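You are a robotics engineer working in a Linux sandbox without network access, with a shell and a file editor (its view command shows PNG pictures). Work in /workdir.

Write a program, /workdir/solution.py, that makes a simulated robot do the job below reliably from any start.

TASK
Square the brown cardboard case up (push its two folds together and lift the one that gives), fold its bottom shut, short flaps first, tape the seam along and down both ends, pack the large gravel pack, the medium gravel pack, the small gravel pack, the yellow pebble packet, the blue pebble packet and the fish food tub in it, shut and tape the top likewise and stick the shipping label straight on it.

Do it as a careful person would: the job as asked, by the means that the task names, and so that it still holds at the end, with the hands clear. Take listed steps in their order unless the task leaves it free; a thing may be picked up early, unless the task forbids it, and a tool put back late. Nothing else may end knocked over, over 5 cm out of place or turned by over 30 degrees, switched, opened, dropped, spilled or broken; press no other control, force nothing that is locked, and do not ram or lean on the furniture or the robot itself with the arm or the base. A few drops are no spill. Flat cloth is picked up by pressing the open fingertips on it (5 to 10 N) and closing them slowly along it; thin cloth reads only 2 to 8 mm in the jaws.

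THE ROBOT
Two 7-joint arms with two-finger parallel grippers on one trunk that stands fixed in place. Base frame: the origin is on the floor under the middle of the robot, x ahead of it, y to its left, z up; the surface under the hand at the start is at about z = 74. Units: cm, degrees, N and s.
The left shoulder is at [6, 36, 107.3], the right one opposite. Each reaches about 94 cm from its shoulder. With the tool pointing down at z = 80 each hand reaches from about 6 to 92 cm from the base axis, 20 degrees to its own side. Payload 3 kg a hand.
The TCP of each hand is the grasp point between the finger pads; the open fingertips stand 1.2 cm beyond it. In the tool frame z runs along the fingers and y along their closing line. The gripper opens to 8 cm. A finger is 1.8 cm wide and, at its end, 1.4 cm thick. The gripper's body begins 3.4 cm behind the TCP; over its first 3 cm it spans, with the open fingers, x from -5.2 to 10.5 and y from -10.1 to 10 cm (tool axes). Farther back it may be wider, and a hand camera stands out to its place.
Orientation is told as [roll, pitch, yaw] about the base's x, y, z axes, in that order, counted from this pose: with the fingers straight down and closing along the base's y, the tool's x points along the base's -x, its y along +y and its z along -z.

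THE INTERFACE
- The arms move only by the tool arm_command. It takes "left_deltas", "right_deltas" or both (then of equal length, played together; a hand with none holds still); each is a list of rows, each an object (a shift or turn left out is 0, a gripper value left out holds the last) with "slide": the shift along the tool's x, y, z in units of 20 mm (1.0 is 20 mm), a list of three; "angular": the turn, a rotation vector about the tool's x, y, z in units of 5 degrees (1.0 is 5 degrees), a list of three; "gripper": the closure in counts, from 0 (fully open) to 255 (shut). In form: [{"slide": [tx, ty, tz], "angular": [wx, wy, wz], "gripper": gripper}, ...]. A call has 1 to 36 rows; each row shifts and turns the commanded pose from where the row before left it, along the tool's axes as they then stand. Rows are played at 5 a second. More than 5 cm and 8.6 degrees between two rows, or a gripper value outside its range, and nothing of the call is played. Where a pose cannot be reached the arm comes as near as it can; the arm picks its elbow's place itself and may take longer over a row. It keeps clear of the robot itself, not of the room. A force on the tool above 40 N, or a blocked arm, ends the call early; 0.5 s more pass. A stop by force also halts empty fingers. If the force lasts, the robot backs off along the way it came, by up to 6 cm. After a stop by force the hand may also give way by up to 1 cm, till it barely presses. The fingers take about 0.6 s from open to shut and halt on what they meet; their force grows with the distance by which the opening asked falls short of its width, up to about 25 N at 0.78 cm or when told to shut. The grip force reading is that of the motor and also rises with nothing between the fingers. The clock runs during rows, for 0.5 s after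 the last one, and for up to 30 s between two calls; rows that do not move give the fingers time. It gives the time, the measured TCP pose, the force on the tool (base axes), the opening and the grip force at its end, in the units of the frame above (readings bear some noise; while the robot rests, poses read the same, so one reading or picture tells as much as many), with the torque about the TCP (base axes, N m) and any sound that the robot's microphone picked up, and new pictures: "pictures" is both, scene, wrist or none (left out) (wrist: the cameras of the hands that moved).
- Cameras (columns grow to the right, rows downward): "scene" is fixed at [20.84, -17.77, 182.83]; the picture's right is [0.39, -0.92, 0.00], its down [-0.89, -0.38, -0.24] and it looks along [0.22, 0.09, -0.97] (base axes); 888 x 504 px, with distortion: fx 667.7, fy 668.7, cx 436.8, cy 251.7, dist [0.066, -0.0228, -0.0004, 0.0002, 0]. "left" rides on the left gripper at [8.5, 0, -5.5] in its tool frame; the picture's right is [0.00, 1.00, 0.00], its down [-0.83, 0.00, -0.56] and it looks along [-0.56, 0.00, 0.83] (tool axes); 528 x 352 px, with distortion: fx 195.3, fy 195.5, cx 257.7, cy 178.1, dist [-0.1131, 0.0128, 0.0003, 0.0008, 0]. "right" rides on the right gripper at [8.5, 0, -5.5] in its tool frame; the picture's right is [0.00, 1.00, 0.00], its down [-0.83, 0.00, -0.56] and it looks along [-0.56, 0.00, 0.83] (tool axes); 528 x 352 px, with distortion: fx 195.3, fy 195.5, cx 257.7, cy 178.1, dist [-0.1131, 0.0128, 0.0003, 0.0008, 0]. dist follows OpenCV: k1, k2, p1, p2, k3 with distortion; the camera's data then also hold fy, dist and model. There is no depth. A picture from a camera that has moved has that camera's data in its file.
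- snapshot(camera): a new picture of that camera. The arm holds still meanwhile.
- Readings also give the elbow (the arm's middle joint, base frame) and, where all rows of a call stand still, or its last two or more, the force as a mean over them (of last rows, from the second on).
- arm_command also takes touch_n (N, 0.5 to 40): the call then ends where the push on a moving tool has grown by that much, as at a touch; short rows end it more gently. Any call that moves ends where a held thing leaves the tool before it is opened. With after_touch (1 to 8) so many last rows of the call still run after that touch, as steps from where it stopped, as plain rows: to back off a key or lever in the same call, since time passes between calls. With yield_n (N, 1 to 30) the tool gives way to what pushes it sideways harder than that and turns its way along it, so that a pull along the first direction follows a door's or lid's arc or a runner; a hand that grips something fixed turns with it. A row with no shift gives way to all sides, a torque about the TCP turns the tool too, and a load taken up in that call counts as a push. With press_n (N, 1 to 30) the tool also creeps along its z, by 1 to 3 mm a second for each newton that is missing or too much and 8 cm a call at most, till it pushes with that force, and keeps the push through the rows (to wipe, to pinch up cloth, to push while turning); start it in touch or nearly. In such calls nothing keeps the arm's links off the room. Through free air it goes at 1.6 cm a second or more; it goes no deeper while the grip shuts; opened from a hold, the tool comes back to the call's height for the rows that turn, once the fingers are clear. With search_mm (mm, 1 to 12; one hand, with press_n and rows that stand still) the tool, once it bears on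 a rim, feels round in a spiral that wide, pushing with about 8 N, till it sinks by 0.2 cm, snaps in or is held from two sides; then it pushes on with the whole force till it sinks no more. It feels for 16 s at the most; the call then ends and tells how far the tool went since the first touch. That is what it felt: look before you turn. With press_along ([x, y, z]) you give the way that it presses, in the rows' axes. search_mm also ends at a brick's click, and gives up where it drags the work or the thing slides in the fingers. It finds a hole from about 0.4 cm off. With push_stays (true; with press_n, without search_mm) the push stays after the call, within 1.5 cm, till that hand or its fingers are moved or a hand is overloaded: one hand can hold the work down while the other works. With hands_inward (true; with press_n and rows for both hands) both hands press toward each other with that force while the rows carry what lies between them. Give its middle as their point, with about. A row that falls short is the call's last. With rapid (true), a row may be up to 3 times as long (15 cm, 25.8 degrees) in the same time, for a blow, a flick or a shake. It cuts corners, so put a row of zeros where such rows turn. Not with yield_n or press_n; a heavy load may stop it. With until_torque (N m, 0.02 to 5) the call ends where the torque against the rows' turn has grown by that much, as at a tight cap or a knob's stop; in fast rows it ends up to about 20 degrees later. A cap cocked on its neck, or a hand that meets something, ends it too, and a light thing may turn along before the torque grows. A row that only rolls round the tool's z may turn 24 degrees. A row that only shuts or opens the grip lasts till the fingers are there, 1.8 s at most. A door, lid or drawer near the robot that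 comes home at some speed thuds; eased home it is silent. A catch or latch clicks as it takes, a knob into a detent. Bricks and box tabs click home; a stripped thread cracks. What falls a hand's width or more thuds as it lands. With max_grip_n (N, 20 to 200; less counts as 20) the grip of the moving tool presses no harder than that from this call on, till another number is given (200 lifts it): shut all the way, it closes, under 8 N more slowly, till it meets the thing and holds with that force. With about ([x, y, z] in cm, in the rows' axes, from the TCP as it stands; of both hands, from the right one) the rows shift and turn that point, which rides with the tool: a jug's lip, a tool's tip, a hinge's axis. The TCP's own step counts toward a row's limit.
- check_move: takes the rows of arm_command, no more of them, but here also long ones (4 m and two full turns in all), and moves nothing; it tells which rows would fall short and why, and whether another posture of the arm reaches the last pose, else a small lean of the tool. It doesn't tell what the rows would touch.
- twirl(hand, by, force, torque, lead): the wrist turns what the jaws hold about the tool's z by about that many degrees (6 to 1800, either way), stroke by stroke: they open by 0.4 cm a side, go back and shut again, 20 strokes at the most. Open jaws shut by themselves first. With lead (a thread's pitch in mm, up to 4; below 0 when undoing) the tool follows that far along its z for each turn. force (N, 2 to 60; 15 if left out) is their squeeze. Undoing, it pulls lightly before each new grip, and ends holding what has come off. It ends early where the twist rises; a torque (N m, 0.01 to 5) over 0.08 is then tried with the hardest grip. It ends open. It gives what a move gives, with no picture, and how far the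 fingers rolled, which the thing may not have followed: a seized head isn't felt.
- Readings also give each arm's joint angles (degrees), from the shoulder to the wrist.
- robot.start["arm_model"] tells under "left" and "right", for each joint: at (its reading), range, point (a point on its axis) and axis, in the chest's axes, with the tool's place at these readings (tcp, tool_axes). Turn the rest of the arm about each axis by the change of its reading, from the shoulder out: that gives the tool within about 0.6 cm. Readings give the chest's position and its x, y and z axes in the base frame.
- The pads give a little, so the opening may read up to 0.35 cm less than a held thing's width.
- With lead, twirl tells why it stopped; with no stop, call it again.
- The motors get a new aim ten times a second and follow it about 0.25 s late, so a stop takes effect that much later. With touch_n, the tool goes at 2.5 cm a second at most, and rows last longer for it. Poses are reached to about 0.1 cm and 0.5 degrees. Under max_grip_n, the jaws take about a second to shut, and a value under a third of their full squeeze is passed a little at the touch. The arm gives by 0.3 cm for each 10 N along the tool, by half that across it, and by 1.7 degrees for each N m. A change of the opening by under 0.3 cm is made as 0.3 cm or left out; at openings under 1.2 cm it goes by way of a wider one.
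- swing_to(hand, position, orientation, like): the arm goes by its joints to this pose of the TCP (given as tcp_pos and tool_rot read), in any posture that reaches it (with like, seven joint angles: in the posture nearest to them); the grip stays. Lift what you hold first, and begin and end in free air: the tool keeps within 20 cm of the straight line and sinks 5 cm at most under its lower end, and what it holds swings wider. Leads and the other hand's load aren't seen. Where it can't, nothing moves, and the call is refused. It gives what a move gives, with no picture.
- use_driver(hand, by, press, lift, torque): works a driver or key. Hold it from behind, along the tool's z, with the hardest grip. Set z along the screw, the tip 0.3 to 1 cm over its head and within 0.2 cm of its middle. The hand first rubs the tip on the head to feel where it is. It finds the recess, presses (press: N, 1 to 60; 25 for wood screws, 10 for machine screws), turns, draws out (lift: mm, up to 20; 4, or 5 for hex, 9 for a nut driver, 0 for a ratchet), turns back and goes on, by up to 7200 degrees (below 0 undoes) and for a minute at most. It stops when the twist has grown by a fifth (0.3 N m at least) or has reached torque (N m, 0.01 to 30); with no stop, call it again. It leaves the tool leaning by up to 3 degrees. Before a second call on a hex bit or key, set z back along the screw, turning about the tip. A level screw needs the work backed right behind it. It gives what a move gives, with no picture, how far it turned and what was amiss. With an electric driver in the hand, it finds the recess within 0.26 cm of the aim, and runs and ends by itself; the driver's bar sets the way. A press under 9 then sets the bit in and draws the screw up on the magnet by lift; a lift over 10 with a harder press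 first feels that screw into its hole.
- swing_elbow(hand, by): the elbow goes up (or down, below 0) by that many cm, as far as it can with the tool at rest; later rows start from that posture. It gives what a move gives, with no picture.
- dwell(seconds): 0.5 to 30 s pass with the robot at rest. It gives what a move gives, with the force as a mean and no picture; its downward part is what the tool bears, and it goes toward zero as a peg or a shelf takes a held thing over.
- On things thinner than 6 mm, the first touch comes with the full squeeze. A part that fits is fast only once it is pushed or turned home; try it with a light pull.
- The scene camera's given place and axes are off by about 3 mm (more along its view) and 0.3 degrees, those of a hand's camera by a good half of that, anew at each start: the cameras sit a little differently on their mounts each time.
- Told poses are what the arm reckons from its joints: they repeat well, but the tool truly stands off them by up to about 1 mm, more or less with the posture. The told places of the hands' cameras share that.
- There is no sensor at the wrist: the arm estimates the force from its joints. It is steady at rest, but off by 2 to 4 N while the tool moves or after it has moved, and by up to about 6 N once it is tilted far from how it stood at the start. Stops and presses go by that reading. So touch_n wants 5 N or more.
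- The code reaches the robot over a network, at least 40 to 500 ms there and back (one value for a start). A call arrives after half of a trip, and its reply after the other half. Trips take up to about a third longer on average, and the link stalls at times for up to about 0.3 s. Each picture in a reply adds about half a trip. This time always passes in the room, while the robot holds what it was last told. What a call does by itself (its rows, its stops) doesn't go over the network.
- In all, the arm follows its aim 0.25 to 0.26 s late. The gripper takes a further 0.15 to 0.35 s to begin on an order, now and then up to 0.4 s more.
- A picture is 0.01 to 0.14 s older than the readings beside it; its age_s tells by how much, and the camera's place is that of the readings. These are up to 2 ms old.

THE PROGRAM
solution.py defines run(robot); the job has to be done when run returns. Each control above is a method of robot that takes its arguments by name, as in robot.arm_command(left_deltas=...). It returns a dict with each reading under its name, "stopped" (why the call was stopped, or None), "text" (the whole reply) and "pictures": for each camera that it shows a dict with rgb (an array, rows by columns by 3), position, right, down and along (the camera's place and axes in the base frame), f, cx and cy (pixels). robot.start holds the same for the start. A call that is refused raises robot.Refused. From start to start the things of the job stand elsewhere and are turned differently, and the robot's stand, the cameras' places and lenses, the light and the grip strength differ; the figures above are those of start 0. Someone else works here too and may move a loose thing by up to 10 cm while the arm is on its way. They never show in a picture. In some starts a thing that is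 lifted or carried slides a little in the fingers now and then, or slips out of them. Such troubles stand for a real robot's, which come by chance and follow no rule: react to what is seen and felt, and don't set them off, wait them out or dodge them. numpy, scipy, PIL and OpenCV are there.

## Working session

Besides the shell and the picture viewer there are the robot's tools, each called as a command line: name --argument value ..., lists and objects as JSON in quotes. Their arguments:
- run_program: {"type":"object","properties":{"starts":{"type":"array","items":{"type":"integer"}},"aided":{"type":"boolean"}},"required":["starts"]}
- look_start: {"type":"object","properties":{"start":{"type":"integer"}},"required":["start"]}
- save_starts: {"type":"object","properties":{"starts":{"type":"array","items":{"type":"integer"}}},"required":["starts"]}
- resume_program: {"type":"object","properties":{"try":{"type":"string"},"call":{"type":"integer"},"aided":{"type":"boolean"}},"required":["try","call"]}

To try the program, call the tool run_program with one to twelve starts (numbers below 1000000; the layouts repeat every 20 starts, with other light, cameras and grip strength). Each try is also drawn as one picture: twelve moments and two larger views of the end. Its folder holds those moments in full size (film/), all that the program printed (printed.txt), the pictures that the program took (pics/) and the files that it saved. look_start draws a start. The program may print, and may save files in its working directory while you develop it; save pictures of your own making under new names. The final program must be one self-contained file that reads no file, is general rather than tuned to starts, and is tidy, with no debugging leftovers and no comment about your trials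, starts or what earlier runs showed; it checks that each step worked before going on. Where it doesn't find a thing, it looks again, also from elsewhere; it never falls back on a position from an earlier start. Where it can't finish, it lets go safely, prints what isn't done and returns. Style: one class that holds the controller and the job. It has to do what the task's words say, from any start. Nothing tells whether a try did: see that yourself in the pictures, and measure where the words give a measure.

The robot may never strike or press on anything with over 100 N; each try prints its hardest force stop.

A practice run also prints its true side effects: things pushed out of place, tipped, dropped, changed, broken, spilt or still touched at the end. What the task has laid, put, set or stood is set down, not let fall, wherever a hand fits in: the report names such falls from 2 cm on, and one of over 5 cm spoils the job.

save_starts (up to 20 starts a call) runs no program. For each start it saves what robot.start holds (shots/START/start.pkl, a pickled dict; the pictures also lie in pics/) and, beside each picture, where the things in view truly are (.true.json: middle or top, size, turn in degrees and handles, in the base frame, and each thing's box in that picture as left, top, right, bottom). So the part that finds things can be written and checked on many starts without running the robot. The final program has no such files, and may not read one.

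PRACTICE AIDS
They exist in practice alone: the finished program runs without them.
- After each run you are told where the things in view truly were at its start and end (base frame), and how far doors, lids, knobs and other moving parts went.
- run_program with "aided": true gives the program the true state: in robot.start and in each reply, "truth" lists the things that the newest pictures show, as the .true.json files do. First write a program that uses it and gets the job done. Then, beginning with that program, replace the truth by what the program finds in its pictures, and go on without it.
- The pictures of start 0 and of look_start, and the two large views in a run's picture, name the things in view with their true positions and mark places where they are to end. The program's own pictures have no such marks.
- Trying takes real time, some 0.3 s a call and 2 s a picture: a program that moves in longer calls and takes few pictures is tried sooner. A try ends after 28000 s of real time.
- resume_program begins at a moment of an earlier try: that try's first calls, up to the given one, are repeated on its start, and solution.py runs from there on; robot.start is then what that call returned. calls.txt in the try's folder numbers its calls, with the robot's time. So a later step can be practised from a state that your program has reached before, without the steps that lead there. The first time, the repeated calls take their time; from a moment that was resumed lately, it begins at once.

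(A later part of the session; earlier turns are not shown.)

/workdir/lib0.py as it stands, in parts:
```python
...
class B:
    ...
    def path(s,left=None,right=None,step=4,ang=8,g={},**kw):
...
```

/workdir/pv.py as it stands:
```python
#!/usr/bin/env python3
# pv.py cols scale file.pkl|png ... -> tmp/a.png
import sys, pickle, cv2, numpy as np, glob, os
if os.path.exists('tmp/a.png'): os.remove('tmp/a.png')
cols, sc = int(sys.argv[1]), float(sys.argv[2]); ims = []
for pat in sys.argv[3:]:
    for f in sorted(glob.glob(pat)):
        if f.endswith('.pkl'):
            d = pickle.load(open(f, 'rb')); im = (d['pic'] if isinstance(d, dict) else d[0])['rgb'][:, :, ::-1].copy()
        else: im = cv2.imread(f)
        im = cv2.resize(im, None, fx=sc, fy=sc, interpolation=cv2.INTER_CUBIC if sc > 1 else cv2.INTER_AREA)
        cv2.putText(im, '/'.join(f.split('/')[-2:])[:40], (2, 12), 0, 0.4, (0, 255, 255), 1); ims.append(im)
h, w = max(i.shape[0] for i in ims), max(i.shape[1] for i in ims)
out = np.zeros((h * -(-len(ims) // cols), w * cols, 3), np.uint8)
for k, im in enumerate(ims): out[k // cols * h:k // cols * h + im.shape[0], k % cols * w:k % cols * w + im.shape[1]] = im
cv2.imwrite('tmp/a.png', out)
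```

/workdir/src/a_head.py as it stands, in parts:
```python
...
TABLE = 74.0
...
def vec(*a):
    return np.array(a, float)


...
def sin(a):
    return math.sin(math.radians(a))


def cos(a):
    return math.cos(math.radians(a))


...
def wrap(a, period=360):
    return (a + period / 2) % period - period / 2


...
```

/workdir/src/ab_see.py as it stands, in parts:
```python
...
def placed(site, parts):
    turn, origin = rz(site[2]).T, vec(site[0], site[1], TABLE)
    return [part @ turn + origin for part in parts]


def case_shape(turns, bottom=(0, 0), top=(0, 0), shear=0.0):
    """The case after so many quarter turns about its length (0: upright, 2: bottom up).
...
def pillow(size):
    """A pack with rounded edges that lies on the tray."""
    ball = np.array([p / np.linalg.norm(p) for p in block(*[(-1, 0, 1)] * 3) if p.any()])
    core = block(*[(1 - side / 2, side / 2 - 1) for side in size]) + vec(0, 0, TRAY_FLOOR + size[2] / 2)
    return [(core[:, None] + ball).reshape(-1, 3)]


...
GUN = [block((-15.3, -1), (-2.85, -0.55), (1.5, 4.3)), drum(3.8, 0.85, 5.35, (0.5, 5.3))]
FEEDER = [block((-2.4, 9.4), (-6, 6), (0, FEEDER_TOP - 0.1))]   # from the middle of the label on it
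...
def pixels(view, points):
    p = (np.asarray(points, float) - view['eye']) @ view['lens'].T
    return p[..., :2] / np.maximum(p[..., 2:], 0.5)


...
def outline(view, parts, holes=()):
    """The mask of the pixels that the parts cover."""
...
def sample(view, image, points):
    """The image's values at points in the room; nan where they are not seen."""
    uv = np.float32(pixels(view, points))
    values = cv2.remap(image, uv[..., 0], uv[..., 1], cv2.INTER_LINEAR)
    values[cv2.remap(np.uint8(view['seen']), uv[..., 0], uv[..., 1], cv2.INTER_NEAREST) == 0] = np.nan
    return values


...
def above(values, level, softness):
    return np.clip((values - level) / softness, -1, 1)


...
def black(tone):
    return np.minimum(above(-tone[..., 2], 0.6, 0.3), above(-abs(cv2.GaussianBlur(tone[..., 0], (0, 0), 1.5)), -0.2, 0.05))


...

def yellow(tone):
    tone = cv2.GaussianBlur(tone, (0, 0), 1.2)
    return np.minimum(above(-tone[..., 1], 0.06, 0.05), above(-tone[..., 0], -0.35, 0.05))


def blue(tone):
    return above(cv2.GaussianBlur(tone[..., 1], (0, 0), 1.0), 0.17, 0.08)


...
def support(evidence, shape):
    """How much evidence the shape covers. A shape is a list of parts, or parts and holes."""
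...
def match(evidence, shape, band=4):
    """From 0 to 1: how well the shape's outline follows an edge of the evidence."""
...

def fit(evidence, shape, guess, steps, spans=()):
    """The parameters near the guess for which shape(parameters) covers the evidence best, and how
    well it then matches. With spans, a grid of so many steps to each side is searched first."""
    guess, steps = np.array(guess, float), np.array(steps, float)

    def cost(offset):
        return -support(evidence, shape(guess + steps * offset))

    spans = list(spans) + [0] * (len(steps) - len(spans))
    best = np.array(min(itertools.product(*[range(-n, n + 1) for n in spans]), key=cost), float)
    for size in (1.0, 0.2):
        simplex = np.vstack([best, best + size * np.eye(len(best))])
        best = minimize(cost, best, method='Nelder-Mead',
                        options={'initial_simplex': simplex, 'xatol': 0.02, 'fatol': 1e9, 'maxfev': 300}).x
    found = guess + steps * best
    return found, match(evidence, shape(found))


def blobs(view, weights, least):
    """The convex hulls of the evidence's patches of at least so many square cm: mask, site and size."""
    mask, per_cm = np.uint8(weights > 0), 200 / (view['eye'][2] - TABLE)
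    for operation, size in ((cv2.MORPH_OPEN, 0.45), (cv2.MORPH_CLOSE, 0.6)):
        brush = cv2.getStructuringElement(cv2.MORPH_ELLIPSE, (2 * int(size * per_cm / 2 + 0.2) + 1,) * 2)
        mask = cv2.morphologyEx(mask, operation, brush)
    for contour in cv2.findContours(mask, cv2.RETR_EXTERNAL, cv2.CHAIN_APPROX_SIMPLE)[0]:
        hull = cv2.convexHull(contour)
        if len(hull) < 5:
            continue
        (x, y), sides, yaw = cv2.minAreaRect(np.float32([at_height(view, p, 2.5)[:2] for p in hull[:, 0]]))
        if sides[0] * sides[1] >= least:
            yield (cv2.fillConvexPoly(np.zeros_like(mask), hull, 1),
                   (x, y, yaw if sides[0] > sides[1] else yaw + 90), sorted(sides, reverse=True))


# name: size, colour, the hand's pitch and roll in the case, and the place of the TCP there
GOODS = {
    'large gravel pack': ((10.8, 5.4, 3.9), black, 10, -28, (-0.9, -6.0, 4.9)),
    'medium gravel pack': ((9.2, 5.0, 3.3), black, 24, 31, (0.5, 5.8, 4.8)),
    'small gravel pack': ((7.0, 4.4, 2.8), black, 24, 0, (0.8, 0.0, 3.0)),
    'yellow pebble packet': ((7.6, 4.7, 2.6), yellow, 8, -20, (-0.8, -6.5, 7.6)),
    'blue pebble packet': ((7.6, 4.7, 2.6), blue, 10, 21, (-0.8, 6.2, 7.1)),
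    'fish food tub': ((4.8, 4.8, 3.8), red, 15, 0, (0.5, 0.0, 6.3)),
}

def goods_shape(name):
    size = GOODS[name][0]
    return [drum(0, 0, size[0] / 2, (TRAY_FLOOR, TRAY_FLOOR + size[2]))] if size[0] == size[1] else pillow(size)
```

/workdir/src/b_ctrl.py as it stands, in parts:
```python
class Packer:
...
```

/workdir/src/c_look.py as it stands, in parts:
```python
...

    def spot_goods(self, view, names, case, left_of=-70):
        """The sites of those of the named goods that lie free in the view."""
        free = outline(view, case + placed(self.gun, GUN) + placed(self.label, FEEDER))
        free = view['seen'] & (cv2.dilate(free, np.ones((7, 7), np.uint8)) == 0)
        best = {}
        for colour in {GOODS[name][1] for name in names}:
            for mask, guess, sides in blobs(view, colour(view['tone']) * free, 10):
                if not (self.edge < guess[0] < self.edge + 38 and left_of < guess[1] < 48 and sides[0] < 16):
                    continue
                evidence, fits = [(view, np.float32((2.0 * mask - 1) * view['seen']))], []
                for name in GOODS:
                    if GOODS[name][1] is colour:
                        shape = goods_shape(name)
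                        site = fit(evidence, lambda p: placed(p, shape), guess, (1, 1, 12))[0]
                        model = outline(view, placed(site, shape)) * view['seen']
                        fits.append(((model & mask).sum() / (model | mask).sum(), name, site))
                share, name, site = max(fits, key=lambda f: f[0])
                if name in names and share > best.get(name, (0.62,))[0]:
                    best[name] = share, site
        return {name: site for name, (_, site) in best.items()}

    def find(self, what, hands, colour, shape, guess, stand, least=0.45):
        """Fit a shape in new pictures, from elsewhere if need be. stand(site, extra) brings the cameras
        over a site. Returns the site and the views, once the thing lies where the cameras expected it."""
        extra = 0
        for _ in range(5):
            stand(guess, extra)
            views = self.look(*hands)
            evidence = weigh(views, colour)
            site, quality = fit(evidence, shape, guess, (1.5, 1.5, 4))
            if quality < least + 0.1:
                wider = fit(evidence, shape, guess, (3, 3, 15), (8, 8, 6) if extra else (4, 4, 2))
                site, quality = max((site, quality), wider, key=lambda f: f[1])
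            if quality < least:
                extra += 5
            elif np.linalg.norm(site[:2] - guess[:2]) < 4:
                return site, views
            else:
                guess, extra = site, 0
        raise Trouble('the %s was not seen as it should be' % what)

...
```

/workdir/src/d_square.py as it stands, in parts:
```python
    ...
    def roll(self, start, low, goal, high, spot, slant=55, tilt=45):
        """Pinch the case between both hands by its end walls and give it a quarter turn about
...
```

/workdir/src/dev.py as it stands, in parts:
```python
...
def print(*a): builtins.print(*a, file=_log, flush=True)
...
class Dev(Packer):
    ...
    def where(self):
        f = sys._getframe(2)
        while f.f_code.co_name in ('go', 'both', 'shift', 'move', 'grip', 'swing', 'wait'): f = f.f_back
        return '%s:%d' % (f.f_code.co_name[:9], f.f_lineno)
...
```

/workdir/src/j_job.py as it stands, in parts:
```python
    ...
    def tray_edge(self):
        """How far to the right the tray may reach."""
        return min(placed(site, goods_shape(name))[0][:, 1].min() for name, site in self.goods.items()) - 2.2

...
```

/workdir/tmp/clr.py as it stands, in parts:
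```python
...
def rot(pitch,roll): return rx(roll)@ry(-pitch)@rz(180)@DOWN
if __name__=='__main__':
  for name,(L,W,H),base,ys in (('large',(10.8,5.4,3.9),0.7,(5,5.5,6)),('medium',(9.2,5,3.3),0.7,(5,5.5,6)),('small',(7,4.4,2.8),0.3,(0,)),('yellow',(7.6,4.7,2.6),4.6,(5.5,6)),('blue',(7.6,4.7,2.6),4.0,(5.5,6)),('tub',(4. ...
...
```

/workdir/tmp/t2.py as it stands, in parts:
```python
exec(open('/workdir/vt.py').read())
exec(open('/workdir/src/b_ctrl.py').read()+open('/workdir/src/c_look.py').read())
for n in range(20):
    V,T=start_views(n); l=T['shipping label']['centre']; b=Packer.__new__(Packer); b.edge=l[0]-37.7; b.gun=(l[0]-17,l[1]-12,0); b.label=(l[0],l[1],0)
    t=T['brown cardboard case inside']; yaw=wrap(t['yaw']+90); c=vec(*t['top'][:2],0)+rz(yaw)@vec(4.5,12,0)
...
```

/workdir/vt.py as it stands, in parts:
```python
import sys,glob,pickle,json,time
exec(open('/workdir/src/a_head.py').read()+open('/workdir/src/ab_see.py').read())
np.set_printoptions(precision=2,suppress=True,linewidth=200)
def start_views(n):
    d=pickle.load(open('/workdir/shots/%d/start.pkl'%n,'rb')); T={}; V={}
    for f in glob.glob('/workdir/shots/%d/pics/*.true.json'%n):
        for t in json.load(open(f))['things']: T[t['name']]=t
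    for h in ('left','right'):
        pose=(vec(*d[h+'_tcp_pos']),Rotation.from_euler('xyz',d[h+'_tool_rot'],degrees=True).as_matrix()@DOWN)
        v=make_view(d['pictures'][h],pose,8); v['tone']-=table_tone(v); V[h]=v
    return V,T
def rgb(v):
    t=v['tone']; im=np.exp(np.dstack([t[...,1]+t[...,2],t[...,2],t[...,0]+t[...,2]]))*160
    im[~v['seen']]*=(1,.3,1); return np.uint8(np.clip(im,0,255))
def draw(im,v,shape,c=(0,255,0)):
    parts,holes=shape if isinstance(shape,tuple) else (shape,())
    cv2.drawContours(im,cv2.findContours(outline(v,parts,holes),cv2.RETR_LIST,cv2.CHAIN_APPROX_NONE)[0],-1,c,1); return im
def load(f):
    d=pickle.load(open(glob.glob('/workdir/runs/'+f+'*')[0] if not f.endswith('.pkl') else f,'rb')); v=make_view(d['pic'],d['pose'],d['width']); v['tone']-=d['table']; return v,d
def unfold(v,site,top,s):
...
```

View /workdir/tmp/a.png

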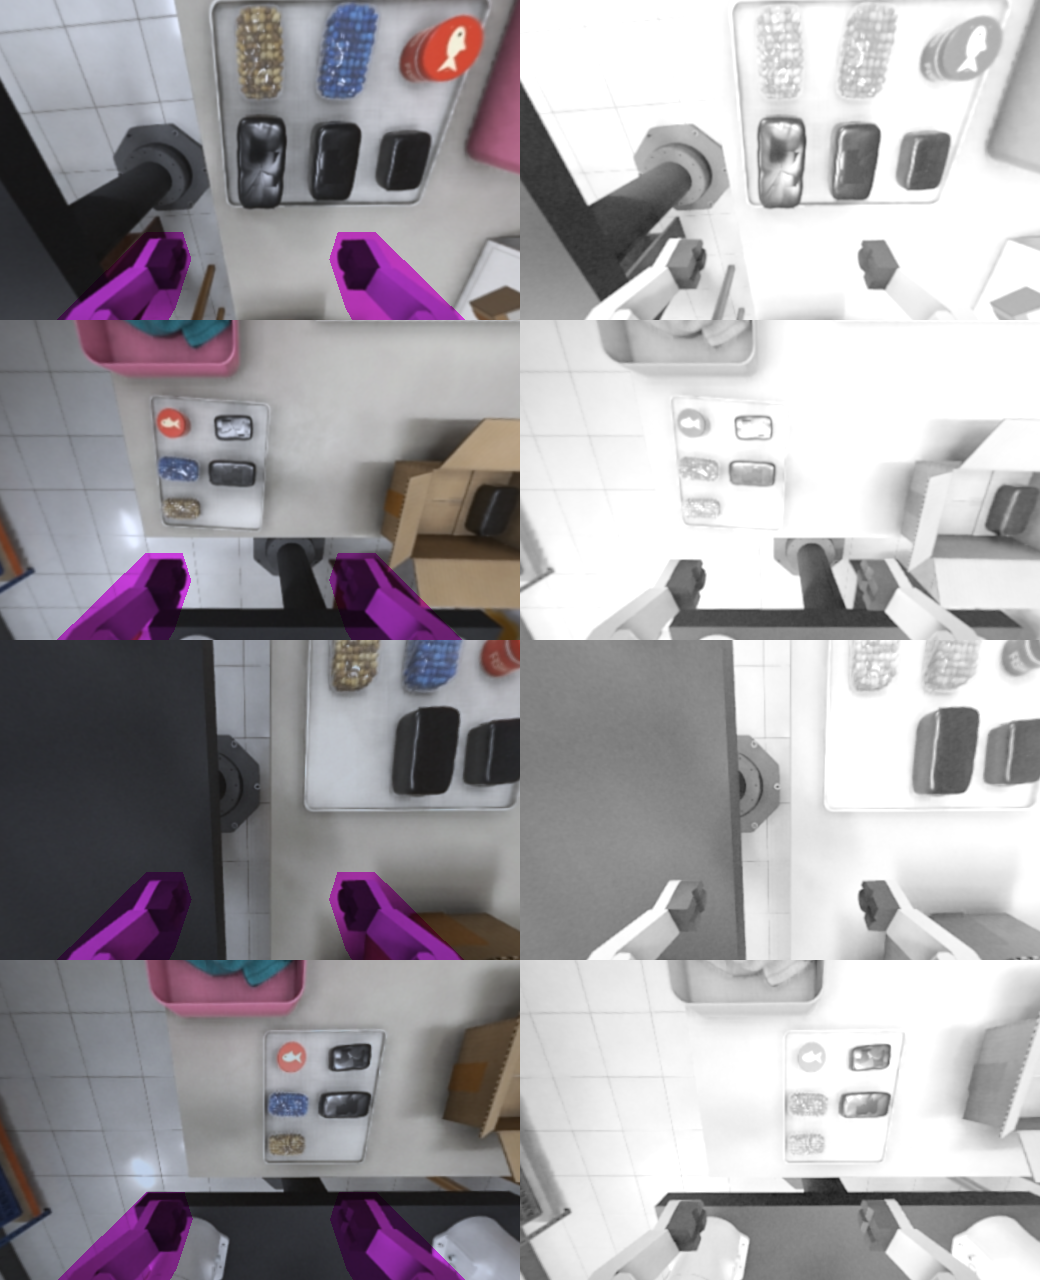

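```bash
cd /workdir; python3 - <<'E'
import re
p='src/ab_see.py'; s=open(p).read()
a=s.index('def blobs('); b=s.index('# name: size, colour')
new='''def contrast(view, weights, corners):
    """From 0 to 1: how much higher the evidence is just inside a convex thing's outline than just outside."""
    hull = cv2.convexHull(np.float32(pixels(view, corners)))[:, 0]
    hull = np.vstack([hull, hull[:1]])
    run = np.append(0, np.cumsum(np.linalg.norm(np.diff(hull, axis=0), axis=1)))
    rim = np.column_stack([np.interp(np.arange(60) * run[-1] / 60, run, c) for c in hull.T])
    out = (np.roll(rim, -1, 0) - np.roll(rim, 1, 0))[:, ::-1] * (1, -1)
    out /= np.linalg.norm(out, axis=1, keepdims=True) + 1e-9
    uv = np.float32(rim + vec(-3, -2, -1, 1, 2, 3)[:, None, None] * out * max(1.0, run[-1] / 160))
    values = cv2.remap(weights, uv[..., 0], uv[..., 1], cv2.INTER_LINEAR)
    return float(values[:3].mean() - values[3:].mean()) / 2


def search(view, weights, size, xs, ys, count=3):
    """The likeliest sites of a small thing in a part of the table, each with its contrast."""
    grid = np.meshgrid(np.arange(*xs, 0.25), np.arange(*ys, 0.25), indexing='ij')
    plan = np.nan_to_num(sample(view, weights, np.dstack([*grid, np.full_like(grid[0], TABLE + 0.7 * size[2])])))
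    u, v = np.meshgrid(*[np.arange(-8, 8.1, 0.25)] * 2, indexing='ij')
    yaws, scores, shape = range(0, 180, 15), [], goods_shape(size)
    for yaw in yaws:
        beyond = np.maximum(abs(u * cos(yaw) + v * sin(yaw)) - size[0] / 2, abs(v * cos(yaw) - u * sin(yaw)) - size[1] / 2)
        inner, outer = (-1.2 < beyond) & (beyond < 0), (0.2 < beyond) & (beyond < 1.6)
        scores.append(cv2.filter2D(plan, -1, inner / inner.sum() - outer / outer.sum()))
    scores, found = np.array(scores), []
    for _ in range(count):
        k, i, j = np.unravel_index(scores.argmax(), scores.shape)
        scores[:, np.hypot(grid[0] - grid[0][i, j], grid[1] - grid[1][i, j]) < 5] = -2
        found.append(climb(lambda p: contrast(view, weights, placed(p, shape)[0]),
                           (grid[0][i, j], grid[1][i, j], yaws[k]), (0.5, 0.5, 6), (2, 2, 1)))
    return found


'''
s=s[:a]+new+s[b:]
a=s.index('def fit('); b=s.index('def contrast(')
s=s[:a]+'''def climb(score, guess, steps, spans=()):
    """The parameters near the guess with the highest score, and that score. With spans, a grid
    of so many steps to each side is searched first."""
    guess, steps = np.array(guess, float), np.array(steps, float)

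    def cost(offset):
        return -score(guess + steps * offset)

    spans = list(spans) + [0] * (len(steps) - len(spans))
    best = np.array(min(itertools.product(*[range(-n, n + 1) for n in spans]), key=cost), float)
    for size in (1.0, 0.2):
        simplex = np.vstack([best, best + size * np.eye(len(best))])
        best = minimize(cost, best, method='Nelder-Mead',
                        options={'initial_simplex': simplex, 'xatol': 0.02, 'fatol': 1e9, 'maxfev': 300}).x
    return guess + steps * best, -cost(best)


def fit(evidence, shape, guess, steps, spans=()):
    """The parameters for which shape(parameters) covers the evidence best, and how well it then matches."""
    found, _ = climb(lambda p: support(evidence, shape(p)), guess, steps, spans)
    return found, match(evidence, shape(found))


'''+s[b:]
s=s.replace('''def goods_shape(name):
    size = GOODS[name][0]
''','''def goods_shape(size):
''')
s=s.replace('''    return np.minimum(above(-tone[..., 2], 0.6, 0.3), above(-abs(cv2.GaussianBlur(tone[..., 0], (0, 0), 1.5)), -0.2, 0.05))''',
'''    tint = np.abs(cv2.GaussianBlur(tone, (0, 0), 1.5)[..., :2]).max(axis=-1)
    return np.minimum(above(-tone[..., 2], 0.75, 0.55), above(-tint, -0.3, 0.08))''')
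open(p,'w').write(s)
p='src/c_look.py'; s=open(p).read()
a=s.index('    def spot_goods('); b=s.index('    def find(')
s=s[:a]+'''    def spot_goods(self, view, names, case, left_of=-80):
        """The sites of those of the named goods that lie free in the view."""
        free = outline(view, case + placed(self.gun, GUN) + placed(self.label, FEEDER))
        free = view['seen'] & (cv2.dilate(free, np.ones((7, 7), np.uint8)) == 0)
        options, found = [], {}
        for name in names:
            size, colour = GOODS[name][:2]
            weights = np.float32(np.where(free, colour(view['tone']), -0.5))
            options += [(quality, name, site) for site, quality in
                        search(view, weights, size, (self.edge, self.edge + 42), (left_of, 50))]
        for quality, name, site in sorted(options, key=lambda option: -option[0]):
            if quality > LEAST and name not in found and all(np.linalg.norm(site[:2] - s[:2]) > 3 for s in found.values()):
                found[name] = site
        self.options = options
        return found

'''+s[b:]
open(p,'w').write(s)
p='src/j_job.py'; s=open(p).read()
s=s.replace('goods_shape(name)','goods_shape(GOODS[name][0])'); open(p,'w').write(s)
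E
cat > tmp/t6.py <<'E'
import sys; sys.path.insert(0,'/workdir')
from vt import *
LEAST=0.1
exec(open('/workdir/src/b_ctrl.py').read()+open('/workdir/src/c_look.py').read())
from multiprocessing import Pool
cv2.setNumThreads(1)
def short(n):
    for a in (' gravel pack',' pebble packet','fish food '): n=n.replace(a,'')
    return n
def one(ff):
    b=Packer.__new__(Packer)
    if isinstance(ff,int):
        V,T=start_views(ff); v=V['left']; T={short(k):t for k,t in T.items()}; b.edge=T['shipping label']['centre'][0]-37.7; b.gun=(60,-70,0); b.label=(70,-50,0); case=[]; lo=-5
    else:
        v,d=load(ff); T=d['truth']; b.edge=d['edge'] or (T['label']['centre'][0]-37.7 if 'label' in T else 24); b.gun=d['gun'] if d['gun'] is not None else (60,-70,0); b.label=d['label'] if d['label'] is not None else (70,-50,0)
        case=placed(d['site'],case_shape(**d['case'])) if d['site'] is not None else []; lo=-80 if case else -5
    t0=time.time(); g=b.spot_goods(v,list(GOODS),case,lo); im=rgb(v); s=''
    for n in GOODS:
        t=T.get(short(n))
        if n not in g: s+=' | %s -'%short(n)[0]; continue
        site=g[n]; q=[o[0] for o in b.options if o[2] is site][0]
        draw(im,v,placed(site,goods_shape(GOODS[n][0])))
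        e=site-(*t['centre'][:2],t['yaw']) if t else vec(99,99,0); e[2]=wrap(e[2],180)*(n[0]!='f')
        s+=' | %s q%.2f '%(short(n)[0],q)+('%.1f %.0f'%(np.hypot(*e[:2]),abs(e[2])) if np.hypot(*e[:2])<3 else 'XX')
    return str(ff)[14:32] or ff,s,time.time()-t0,im
if __name__=='__main__':
    L=[]
    for f in sys.argv[1:]: L+=list(range(20)) if f=='shots' else sorted(glob.glob('/workdir/runs/'+f))
    R=Pool(4).map(one,L)
    for r in R: print(r[0],r[1],'%.1fs'%r[2])
    cv2.imwrite('tmp/a.png',np.vstack([r[3] for r in R[:3]]))
E
nproc; python3 tmp/t6.py '077*/v01*' '077_start[58]/v3*goods*' '077_start15/v3[1-4]*goods*'
```

```text
2
077_start1/v01_sur  | l - | m q0.71 XX | s q0.78 XX | y q0.64 0.3 3 | b q0.72 0.2 1 | t q0.50 0.2 0 1.0s
077_start15/v01_su  | l q0.67 0.1 0 | m q0.78 0.2 1 | s q0.85 0.2 2 | y q0.61 0.2 3 | b q0.83 0.2 2 | t q0.67 0.1 0 1.0s
077_start5/v01_sur  | l q0.66 0.2 1 | m q0.78 0.3 1 | s q0.83 0.3 2 | y q0.79 0.2 3 | b q0.84 0.2 1 | t q0.63 0.5 0 1.0s
077_start8/v01_sur  | l q0.71 0.2 0 | m q0.84 0.3 1 | s q0.86 0.4 0 | y q0.80 0.1 4 | b q0.82 0.1 1 | t q0.67 0.4 0 1.0s
077_start5/v31_fin  | l q0.83 0.3 0 | m q0.79 0.3 0 | s q0.73 0.3 1 | y q0.63 0.3 3 | b q0.79 0.1 0 | t q0.65 0.2 0 1.3s
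077_start5/v32_fin  | l q0.33 XX | m q0.78 0.3 0 | s q0.82 0.3 1 | y q0.59 0.3 5 | b q0.72 0.2 1 | t q0.62 0.3 0 1.3s
077_start5/v33_fin  | l q0.33 XX | m q0.38 XX | s q0.79 0.4 1 | y q0.52 0.3 6 | b q0.71 0.3 1 | t q0.55 0.3 0 1.4s
077_start5/v34_fin  | l q0.10 XX | m - | s q0.31 XX | y q0.56 0.3 3 | b q0.77 0.2 1 | t q0.61 0.2 0 1.3s
077_start5/v35_fin  | l - | m - | s q0.12 XX | y q0.41 0.2 7 | b q0.77 0.2 2 | t q0.61 0.2 0 1.3s
077_start5/v36_fin  | l q0.15 XX | m q0.10 XX | s q0.20 XX | y q0.59 0.2 5 | b q0.79 0.2 2 | t q0.63 0.2 0 1.3s
077_start5/v37_fin  | l - | m q0.11 XX | s q0.18 XX | y q0.11 XX | b q0.69 0.3 0 | t q0.61 0.2 0 1.3s
077_start5/v38_fin  | l q0.18 XX | m q0.33 XX | s q0.30 XX | y q0.11 XX | b q0.32 XX | t q0.64 0.3 0 1.3s
077_start8/v31_fin  | l q0.76 0.2 1 | m q0.76 0.2 1 | s q0.74 0.2 1 | y q0.58 0.2 5 | b q0.74 0.2 0 | t q0.65 0.2 0 1.2s
077_start8/v32_fin  | l q0.32 XX | m q0.78 0.2 0 | s q0.83 0.2 0 | y q0.55 0.3 5 | b q0.71 0.3 1 | t q0.46 1.0 0 1.3s
077_start8/v33_fin  | l q0.22 XX | m q0.58 0.3 0 | s q0.33 XX | y q0.50 0.2 2 | b q0.66 0.2 0 | t q0.61 0.3 0 1.2s
077_start8/v34_fin  | l q0.30 XX | m q0.74 0.2 0 | s q0.83 0.2 0 | y q0.53 0.3 6 | b q0.70 0.2 2 | t q0.63 0.1 0 1.3s
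077_start8/v35_fin  | l q0.28 XX | m q0.68 0.4 2 | s q0.78 0.4 0 | y q0.56 0.3 6 | b q0.62 0.3 2 | t q0.56 0.4 0 1.3s
077_start8/v36_fin  | l q0.31 XX | m q0.76 0.2 0 | s q0.84 0.2 1 | y q0.52 0.3 5 | b q0.70 0.3 1 | t q0.63 0.1 0 1.1s
077_start8/v37_fin  | l q0.32 XX | m q0.60 0.5 3 | s q0.77 0.5 0 | y q0.46 0.3 9 | b q0.50 0.6 5 | t q0.49 0.5 0 1.3s
077_start15/v31_fi  | l q0.42 XX | m q0.85 0.2 0 | s q0.77 0.2 0 | y q0.45 0.4 4 | b q0.54 0.1 3 | t q0.62 0.4 0 1.1s
077_start15/v32_fi  | l q0.35 XX | m q0.71 0.1 0 | s q0.83 0.2 1 | y q0.48 0.2 4 | b q0.67 0.2 2 | t q0.61 0.1 0 1.3s
077_start15/v33_fi  | l q0.39 XX | m q0.69 0.1 0 | s q0.71 0.1 1 | y q0.59 0.1 1 | b q0.71 0.1 0 | t q0.51 0.1 0 0.8s
077_start15/v34_fi  | l q0.35 XX | m q0.70 0.1 0 | s q0.83 0.2 1 | y q0.47 0.3 2 | b q0.68 0.2 2 | t q0.63 0.1 0 1.4s
```

```bash
cd /workdir; python3 tmp/t6.py '077_start1/v01*' '077_start15/v31*' >/dev/null; cp tmp/a.png tmp/b.png; python3 tmp/t6.py shots | cut -c1-150; cp tmp/b.png tmp/a.png
```

```text
0  | l q0.66 0.3 0 | m q0.79 0.3 1 | s q0.80 0.4 1 | y q0.58 0.1 5 | b q0.74 0.2 1 | t q0.62 0.2 0 1.0s
1  | l q0.55 0.4 3 | m q0.63 0.1 1 | s q0.67 0.2 1 | y q0.51 0.2 2 | b q0.50 0.1 1 | t q0.42 0.3 0 1.0s
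2  | l q0.72 0.2 1 | m q0.59 0.2 0 | s q0.73 0.2 0 | y q0.56 0.1 1 | b q0.61 0.1 1 | t q0.83 0.1 0 1.0s
3  | l q0.63 0.0 0 | m q0.64 0.1 1 | s q0.70 0.1 2 | y q0.62 0.2 2 | b q0.76 0.2 2 | t q0.61 0.2 0 1.1s
4  | l q0.60 0.2 0 | m q0.70 0.1 0 | s q0.79 0.0 1 | y q0.51 0.2 9 | b q0.61 0.2 1 | t q0.61 0.1 0 1.0s
5  | l q0.68 0.1 0 | m q0.76 0.2 0 | s q0.81 0.3 0 | y q0.57 0.1 8 | b q0.71 0.2 0 | t q0.61 0.2 0 1.0s
6  | l q0.66 0.3 1 | m q0.79 0.3 0 | s q0.84 0.2 1 | y q0.54 0.2 4 | b q0.61 0.1 3 | t q0.63 0.2 0 1.1s
7  | l - | m q0.74 0.2 1 | s q0.86 0.3 1 | y q0.43 XX | b q0.67 0.2 1 | t q0.79 0.2 0 1.1s
8  | l q0.70 0.2 0 | m q0.70 0.2 1 | s q0.82 0.2 1 | y q0.51 0.2 10 | b q0.59 0.1 4 | t q0.61 0.1 0 1.0s
9  | l q0.68 0.1 1 | m q0.75 0.0 0 | s q0.83 0.1 1 | y q0.54 0.1 5 | b q0.74 0.0 0 | t q0.61 0.1 0 1.2s
10  | l q0.38 XX | m q0.66 0.3 2 | s q0.70 0.2 1 | y q0.41 XX | b q0.56 0.4 1 | t q0.56 0.2 0 1.1s
11  | l - | m q0.57 0.3 0 | s q0.75 0.3 0 | y q0.39 XX | b q0.61 0.1 2 | t q0.70 0.2 0 1.2s
12  | l q0.13 XX | m q0.32 0.3 1 | s q0.79 0.1 1 | y q0.51 XX | b q0.35 XX | t q0.72 0.1 0 1.2s
13  | l q0.41 0.8 0 | m q0.65 0.1 2 | s q0.75 0.1 3 | y q0.72 XX | b q0.56 0.1 5 | t q0.64 0.1 0 1.3s
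14  | l - | m q0.49 0.1 0 | s q0.53 0.1 0 | y q0.75 XX | b q0.56 0.1 7 | t q0.72 0.1 0 1.1s
15  | l q0.23 XX | m q0.20 XX | s q0.11 XX | y q0.40 XX | b q0.35 XX | t - 1.3s
16  | l q0.22 XX | m q0.67 0.1 0 | s q0.74 0.1 1 | y q0.40 XX | b q0.60 0.1 7 | t q0.74 0.2 0 0.6s
17  | l q0.12 XX | m - | s q0.41 0.3 0 | y q0.42 XX | b q0.38 XX | t q0.33 0.2 0 0.5s
18  | l q0.32 XX | m q0.76 0.3 0 | s q0.79 0.3 1 | y q0.44 XX | b q0.60 0.3 6 | t q0.65 0.3 0 0.6s
19  | l q0.23 XX | m q0.25 XX | s q0.72 0.3 1 | y q0.42 XX | b q0.33 XX | t q0.38 0.1 0 0.5s
```

View /workdir/tmp/a.png

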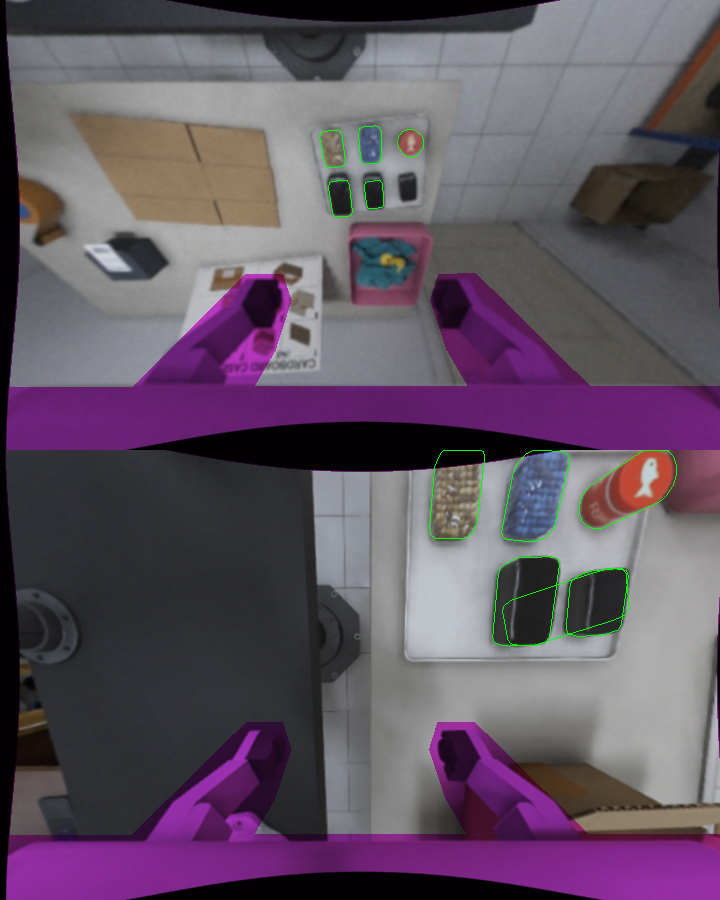

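```bash
cd /workdir; python3 - <<'E'
p='src/ab_see.py'; s=open(p).read()
s=s.replace("above(-tone[..., 2], 0.75, 0.55), above(-tint","above(-np.exp(tone[..., 2]), -0.56, 0.36), above(-tint")
s=s.replace("return np.minimum(above(-tone[..., 1], 0.06, 0.05), above(-tone[..., 0], -0.35, 0.05))","return np.minimum(above(-tone[..., 1], 0.09, 0.12), above(-tone[..., 0], -0.35, 0.05))")
open(p,'w').write(s)
p='src/c_look.py'; s=open(p).read()
a=s.index('        options, found = [], {}'); b=s.index('    def find(')
s=s[:a]+'''        options = []
        for name in names:
            size, colour = GOODS[name][:2]
            weights = np.float32(np.where(free, colour(view['tone']), -0.5))
            sites = search(view, weights, size, (self.edge, self.edge + 42), (left_of, 50))
            options.append([(name, site, quality - LEAST) for site, quality in sites if quality > LEAST] + [None])
        choices = [[option for option in choice if option] for choice in itertools.product(*options)]
        apart = [choice for choice in choices
                 if all(np.linalg.norm(a[1][:2] - b[1][:2]) > 4.2 for a, b in itertools.combinations(choice, 2))]
        self.options = [(o[2] + LEAST, o[0], o[1]) for c in options for o in c if o]
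        return {name: site for name, site, _ in max(apart, key=lambda choice: sum(option[2] for option in choice))}

'''+s[b:]
open(p,'w').write(s)
E
sed -i 's/^LEAST=0.1/LEAST=0.3/' tmp/t6.py; python3 tmp/t6.py '07[157]*/v01*' '077_start[58]/v3*goods*' '077_start15/v3[1-4]*goods*' | cut -c1-150
```

```text
071_start15/v01_su  | l q0.60 0.1 0 | m q0.72 0.2 1 | s q0.82 0.3 1 | y q0.39 0.1 2 | b q0.83 0.2 2 | t q0.67 0.1 0 0.8s
071_start5/v01_sur  | l q0.65 0.3 1 | m q0.76 0.3 1 | s q0.76 0.4 3 | y q0.49 0.2 0 | b q0.84 0.2 2 | t q0.62 0.5 0 1.0s
075_start10/v01_su  | l q0.60 0.1 1 | m q0.70 0.0 0 | s q0.73 0.1 2 | y q0.42 0.1 1 | b q0.81 0.1 2 | t q0.62 0.5 0 1.1s
075_start25/v01_su  | l q0.67 0.2 1 | m q0.76 0.3 0 | s q0.80 0.4 1 | y q0.48 0.4 1 | b q0.81 0.3 2 | t q0.67 0.3 0 0.9s
075_start5/v01_sur  | l q0.65 0.2 1 | m q0.75 0.3 1 | s q0.78 0.3 1 | y q0.49 0.2 1 | b q0.85 0.2 1 | t q0.63 0.6 0 1.1s
075_start7/v01_sur  | l q0.65 0.4 1 | m q0.81 0.3 1 | s q0.84 0.3 1 | y q0.86 XX | b q0.88 0.2 0 | t q0.70 0.5 0 0.9s
077_start1/v01_sur  | l q0.59 0.3 1 | m q0.66 0.3 0 | s q0.71 0.4 2 | y q0.42 0.2 3 | b q0.72 0.2 1 | t q0.50 0.2 0 1.1s
077_start15/v01_su  | l q0.60 0.1 0 | m q0.72 0.2 1 | s q0.82 0.3 1 | y q0.39 0.1 2 | b q0.83 0.2 2 | t q0.67 0.1 0 0.9s
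077_start5/v01_sur  | l q0.65 0.2 1 | m q0.75 0.3 1 | s q0.78 0.3 1 | y q0.50 0.2 0 | b q0.84 0.2 1 | t q0.63 0.5 0 1.0s
077_start8/v01_sur  | l q0.65 0.2 1 | m q0.75 0.3 1 | s q0.78 0.4 1 | y q0.49 0.1 4 | b q0.82 0.1 1 | t q0.67 0.4 0 1.0s
077_start5/v31_fin  | l q0.70 0.3 0 | m q0.71 0.3 0 | s q0.65 0.2 0 | y q0.47 0.3 3 | b q0.79 0.1 0 | t q0.65 0.2 0 1.2s
077_start5/v32_fin  | l - | m q0.74 0.3 0 | s q0.78 0.3 0 | y q0.40 0.3 2 | b q0.72 0.2 1 | t q0.62 0.3 0 1.3s
077_start5/v33_fin  | l q0.40 XX | m q0.32 XX | s q0.76 0.4 0 | y q0.34 0.2 0 | b q0.71 0.3 1 | t q0.55 0.3 0 1.2s
077_start5/v34_fin  | l - | m - | s - | y q0.38 0.4 0 | b q0.77 0.2 1 | t q0.61 0.2 0 1.2s
077_start5/v35_fin  | l - | m - | s - | y - | b q0.77 0.2 2 | t q0.61 0.2 0 1.2s
077_start5/v36_fin  | l - | m - | s - | y q0.41 0.3 1 | b q0.79 0.2 2 | t q0.63 0.2 0 1.3s
077_start5/v37_fin  | l - | m - | s - | y - | b q0.69 0.3 0 | t q0.61 0.2 0 1.3s
077_start5/v38_fin  | l - | m q0.31 XX | s - | y - | b q0.32 XX | t q0.64 0.3 0 1.4s
077_start8/v31_fin  | l q0.68 0.2 1 | m q0.69 0.2 1 | s q0.68 0.1 0 | y q0.43 0.1 0 | b q0.74 0.2 0 | t q0.65 0.2 0 1.4s
077_start8/v32_fin  | l - | m q0.73 0.2 0 | s q0.77 0.2 0 | y q0.37 0.3 3 | b q0.71 0.3 1 | t q0.46 1.0 0 1.4s
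077_start8/v33_fin  | l q0.33 XX | m q0.58 0.3 0 | s q0.30 XX | y q0.32 0.3 1 | b q0.66 0.2 0 | t q0.61 0.3 0 1.4s
077_start8/v34_fin  | l - | m q0.68 0.2 0 | s q0.75 0.2 0 | y q0.35 0.2 5 | b q0.70 0.2 2 | t q0.63 0.1 0 1.4s
077_start8/v35_fin  | l q0.41 XX | m q0.64 0.4 2 | s q0.76 0.4 0 | y q0.34 0.3 3 | b q0.62 0.3 2 | t q0.56 0.4 0 1.5s
077_start8/v36_fin  | l - | m q0.69 0.2 0 | s q0.73 0.2 0 | y q0.35 0.2 3 | b q0.70 0.3 1 | t q0.63 0.1 0 1.3s
077_start8/v37_fin  | l - | m q0.58 0.6 3 | s q0.74 0.5 0 | y q0.33 XX | b q0.50 0.6 5 | t q0.49 0.5 0 1.3s
077_start15/v31_fi  | l - | m q0.79 0.2 0 | s q0.66 0.3 1 | y q0.33 0.5 3 | b q0.54 0.1 3 | t q0.62 0.4 0 0.8s
077_start15/v32_fi  | l - | m q0.58 0.1 0 | s q0.75 0.2 1 | y q0.30 0.2 4 | b q0.67 0.2 2 | t q0.61 0.1 0 1.0s
077_start15/v33_fi  | l q0.36 XX | m q0.66 0.1 0 | s q0.72 0.2 1 | y q0.38 0.1 4 | b q0.71 0.1 0 | t q0.51 0.1 0 0.6s
077_start15/v34_fi  | l - | m q0.54 0.1 0 | s q0.71 0.2 1 | y - | b q0.68 0.2 2 | t q0.63 0.1 0 0.8s
```

```bash
cd /workdir; cat > tmp/t8.py <<'E'
import sys; sys.path.insert(0,'/workdir')
from vt import *
for ff in sorted(glob.glob('runs/07[157]*/v01*'))+glob.glob('runs/077*/v3[17]*goods*'):
    v,d=load(ff); T=d['truth']; s=''
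    tone=cv2.GaussianBlur(v['tone'],(0,0),1.2)
    for k,sz in (('yellow',(6,3.4,2.4)),('blue',(6,3.4,2.4)),('inside',(4,4,2))):
        if k not in T: continue
        t=T[k]; c=t.get('centre') or t['top']; m=outline(v,placed((c[0],c[1],t['yaw']),pillow(sz)))>0; m&=v['seen']
        if m.sum()<20: continue
        s+=' %s %s +-%s'%(k[0],np.median(tone[m],0),v['tone'][m].std(0)[2:])
    print(ff[5:22],s)
v,d=load('075_start7/v01'); cv2.imwrite('tmp/a.png',cv2.resize(rgb(v)[50:330,250:550],None,fx=2.5,fy=2.5)); print({k:(t.get('centre'),t.get('size')) for k,t in d['truth'].items() if k[0] in 'pyo'})
m=(v['tone'][...,1]<-0.8)&v['seen']; print(np.median(v['tone'][m],0),m.sum())
E
python3 tmp/t8.py
```

```text
071_start15/v01_s  y [ 0.08 -0.14 -0.37] +-[0.11] b [-0.17  0.34 -0.46] +-[0.1] i [ 0.16 -0.25 -0.32] +-[0.02]
071_start5/v01_su  y [ 0.08 -0.16 -0.21] +-[0.1] b [-0.17  0.33 -0.44] +-[0.12] i [ 0.16 -0.24 -0.23] +-[0.02]
075_start10/v01_s  y [ 0.08 -0.15 -0.25] +-[0.11] b [-0.17  0.32 -0.45] +-[0.09] i [ 0.16 -0.25 -0.24] +-[0.02]
075_start25/v01_s  y [ 0.08 -0.16 -0.26] +-[0.1] b [-0.16  0.31 -0.48] +-[0.11] i [ 0.17 -0.25 -0.26] +-[0.02]
075_start5/v01_su  y [ 0.08 -0.16 -0.24] +-[0.1] b [-0.16  0.32 -0.44] +-[0.12] i [ 0.16 -0.24 -0.23] +-[0.02]
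075_start7/v01_su  y [ 0.08 -0.16 -0.36] +-[0.14] b [-0.18  0.35 -0.51] +-[0.12] i [ 0.17 -0.25 -0.32] +-[0.04]
077_start1/v01_su  y [ 0.08 -0.15 -0.34] +-[0.1] b [-0.16  0.31 -0.56] +-[0.12] i [ 0.16 -0.24 -0.27] +-[0.02]
077_start15/v01_s  y [ 0.08 -0.14 -0.37] +-[0.11] b [-0.17  0.34 -0.46] +-[0.1] i [ 0.16 -0.25 -0.32] +-[0.02]
077_start5/v01_su  y [ 0.08 -0.16 -0.23] +-[0.09] b [-0.16  0.32 -0.45] +-[0.12] i [ 0.16 -0.24 -0.23] +-[0.02]
077_start8/v01_su  y [ 0.08 -0.14 -0.24] +-[0.11] b [-0.15  0.31 -0.48] +-[0.12] i [ 0.16 -0.25 -0.23] +-[0.02]
077_start15/v37_f  y [ 0.07 -0.13 -0.5 ] +-[0.17] b [-0.15  0.31 -0.65] +-[0.17]
077_start15/v31_f  y [ 0.08 -0.15 -0.34] +-[0.16] b [-0.15  0.31 -0.49] +-[0.15]
077_start8/v37_fi  y [ 0.07 -0.12 -0.28] +-[0.16] b [-0.14  0.28 -0.44] +-[0.17] i [ 0.15 -0.2  -0.51] +-[0.05]
077_start8/v31_fi  y [ 0.08 -0.14 -0.34] +-[0.17] b [-0.16  0.32 -0.5 ] +-[0.16]
077_start5/v37_fi  b [-0.14  0.29 -0.49] +-[0.12]
077_start5/v31_fi  y [ 0.09 -0.15 -0.38] +-[0.17] b [-0.18  0.34 -0.52] +-[0.16] i [ 0.2  -0.28 -0.91] +-[0.03]
{'yellow': ([36.2, 23.2, 75.7], [7.6, 4.7, 2.6])}
[ 0.17 -0.9  -0.51] 188
```

View /workdir/tmp/a.png

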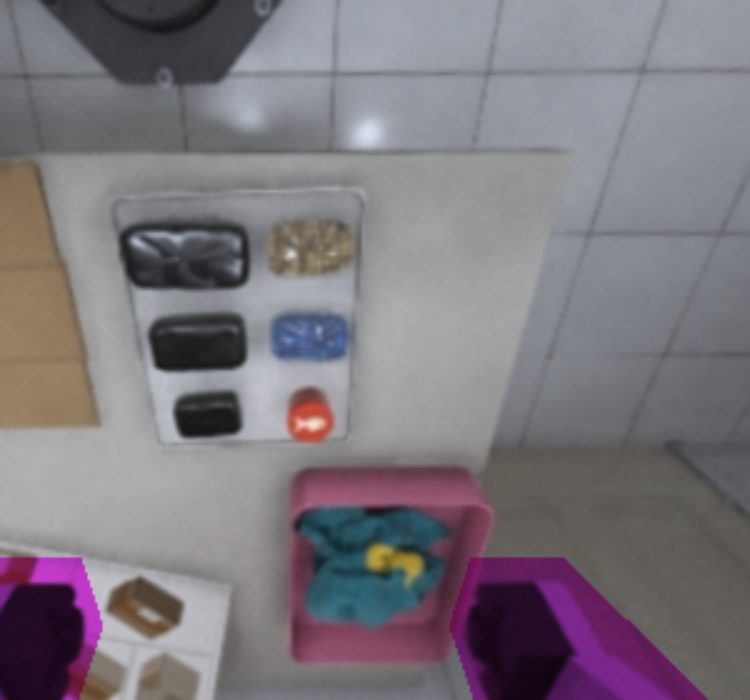

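```bash
cd /workdir; python3 - <<'E'
p='src/ab_see.py'; s=open(p).read()
a=s.index('def yellow('); b=s.index('def blue(')
s=s[:a]+'''def yellow(tone):
    fine, coarse = (cv2.GaussianBlur(tone[..., 0] - tone[..., 1], (0, 0), blur) for blur in (1.2, 3))
    return np.minimum(above(fine, 0.1, 0.11), above(-coarse, -0.36, 0.05))


'''+s[b:]
open(p,'w').write(s)
E
python3 tmp/t6.py '07[157]*/v01*' '077_start[58]/v3*goods*' '077_start15/v3[1-4]*goods*' | awk -F'|' '{printf "%s;", $5}'; echo; grep -vE "^c[0-9]+ (case|tape gun|flat)" runs/077_start5/log.txt | tail -22 | cut -c1-220; grep "case(" runs/077_start5/log.txt | cut -c1-200
```

```text
 y q0.55 0.2 2 ; y q0.72 0.2 0 ; y q0.60 0.1 0 ; y q0.69 0.3 0 ; y q0.72 0.2 2 ; y q0.67 0.2 0 ; y q0.60 0.2 3 ; y q0.55 0.2 2 ; y q0.72 0.2 3 ; y q0.72 0.1 3 ; y q0.61 0.2 5 ; y q0.56 0.3 3 ; y q0.51 0.3 4 ; y q0.55 0.3 2 ; y q0.43 0.3 4 ; y q0.57 0.2 3 ; y - ; y q0.38 XX ; y q0.57 0.3 5 ; y q0.53 0.3 4 ; y q0.50 0.3 2 ; y q0.51 0.2 5 ; y q0.54 0.4 4 ; y q0.50 0.3 5 ; y q0.44 0.4 6 ; y q0.43 0.4 4 ; y q0.46 XX ; y q0.55 0.2 2 ; y q0.45 XX ;
survey edge 38.8 (38.8) flat (-0.0 -0.6 -0.2) gun (nan nan nan) label (-1.0 -0.5 0.7) (0.6 -0.3 78.2) (0.1 -0.4 -0.8) (-0.3 -0.2 -2.4) (0.1 -0.4 4.1) (0.0 -0.3 1.0) (0.0 -0.4 0.5) bench (52.8 -24.7 0.0)
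Tape: 0.0 cm of the seam are bare, and it runs 6.5 and 6.5 cm down the ends.
large err(-0.2 -0.2 0.4) in(-0.4 -8.0 3.0) t3
medium err(-0.1 -0.5 -0.4) in(0.6 7.0 2.7) t3
small err(-0.1 -0.4 -0.4) in(1.1 0.1 2.1) t4
Trying again, as the yellow pebble packet is not in the fingers.
yellow err(-0.0 -0.2 -1.3) in(-0.6 -2.6 3.2) t123
blue err(-0.2 -0.2 0.1) in(-0.3 6.4 5.7) t4
tub err(-0.3 -0.1 -52.1) in(6.1 2.3 4.8) t103
  truth packed t=778 lT=-60 rT=-62
Traceback (most recent call last):
  File "solution.py", line 1250, in run
    try: main(b)
         ~~~~^^^
  File "solution.py", line 1285, in main
    b.do_square(); b.do_bottom(); b.do_pack(); b.truth('packed'); b.do_top(); b.do_label(); t = b.seenT.get('label')
                                                                  ~~~~~~~~^^
  File "solution.py", line 1141, in do_top
    self.seal(HEIGHT, lambda: self.shut_top(self.site, HEIGHT), top=(90, 90))
    ~~~~~~~~~^^^^^^^^^^^^^^^^^^^^^^^^^^^^^^^^^^^^^^^^^^^^^^^^^^^^^^^^^^^^^^^^
TypeError: Packer.seal() got multiple values for argument 'top'

c14 flat case(51.0 -4.2 11.4) err(0.1 -0.3 -0.6) q0.68 
c50 case(55.1 -26.1 -0.2) err(-0.1 -0.2 -0.4) q0.64 lW=90
c69 case(52.8 -24.7 0.7) err(0.0 -0.2 -0.2) q0.55 lW=85
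c97 case(52.7 -24.8 0.6) err(-0.1 -0.2 0.9) q0.58 bB=53 fB=52 lB=88 lW=89 rB=91
c162 case(52.7 -25.0 0.9) err(0.0 -0.2 0.7) q0.57 bB=86 fB=90 lB=90 lW=88 rB=91
c181 case(52.8 -25.0 0.1) err(-0.0 -0.2 -0.4) q0.58 fB=90 fT=1 lB=90 lW=88 rB=90
c200 case(52.8 -25.2 0.2) err(0.2 -0.2 -0.1) q0.45 fT=1 lW=88
c253 case(53.4 -25.5 1.4) err(nan nan nan) q0.41 
c372 case(54.8 -26.4 -1.2) err(nan nan nan) q0.39 lT=-60 rT=-62
```

```bash
cd /workdir; ./pv.py 3 0.8 'runs/077_start5/v3[4-8]*goods*' 'runs/077_start5/v39*' 'runs/077_start5/v4*' 'runs/077_start5/packed_scene.pkl'; ls runs/077_start5 | tail -22
```

```text
v25_find_case_left.pkl
v26_find_case_right.pkl
v27_find_case_left.pkl
v28_find_case_right.pkl
v29_find_case_left.pkl
v30_find_case_right.pkl
v31_find_goods_left.pkl
v32_find_goods_left.pkl
v33_find_goods_left.pkl
v34_find_goods_left.pkl
v35_find_goods_left.pkl
v36_find_goods_left.pkl
v37_find_goods_left.pkl
v38_find_goods_left.pkl
v39_find_case_left.pkl
v40_find_case_right.pkl
v41_find_case_left.pkl
v42_find_case_right.pkl
v43_find_case_left.pkl
v44_find_case_right.pkl
v45_find_case_left.pkl
v46_find_case_right.pkl
```

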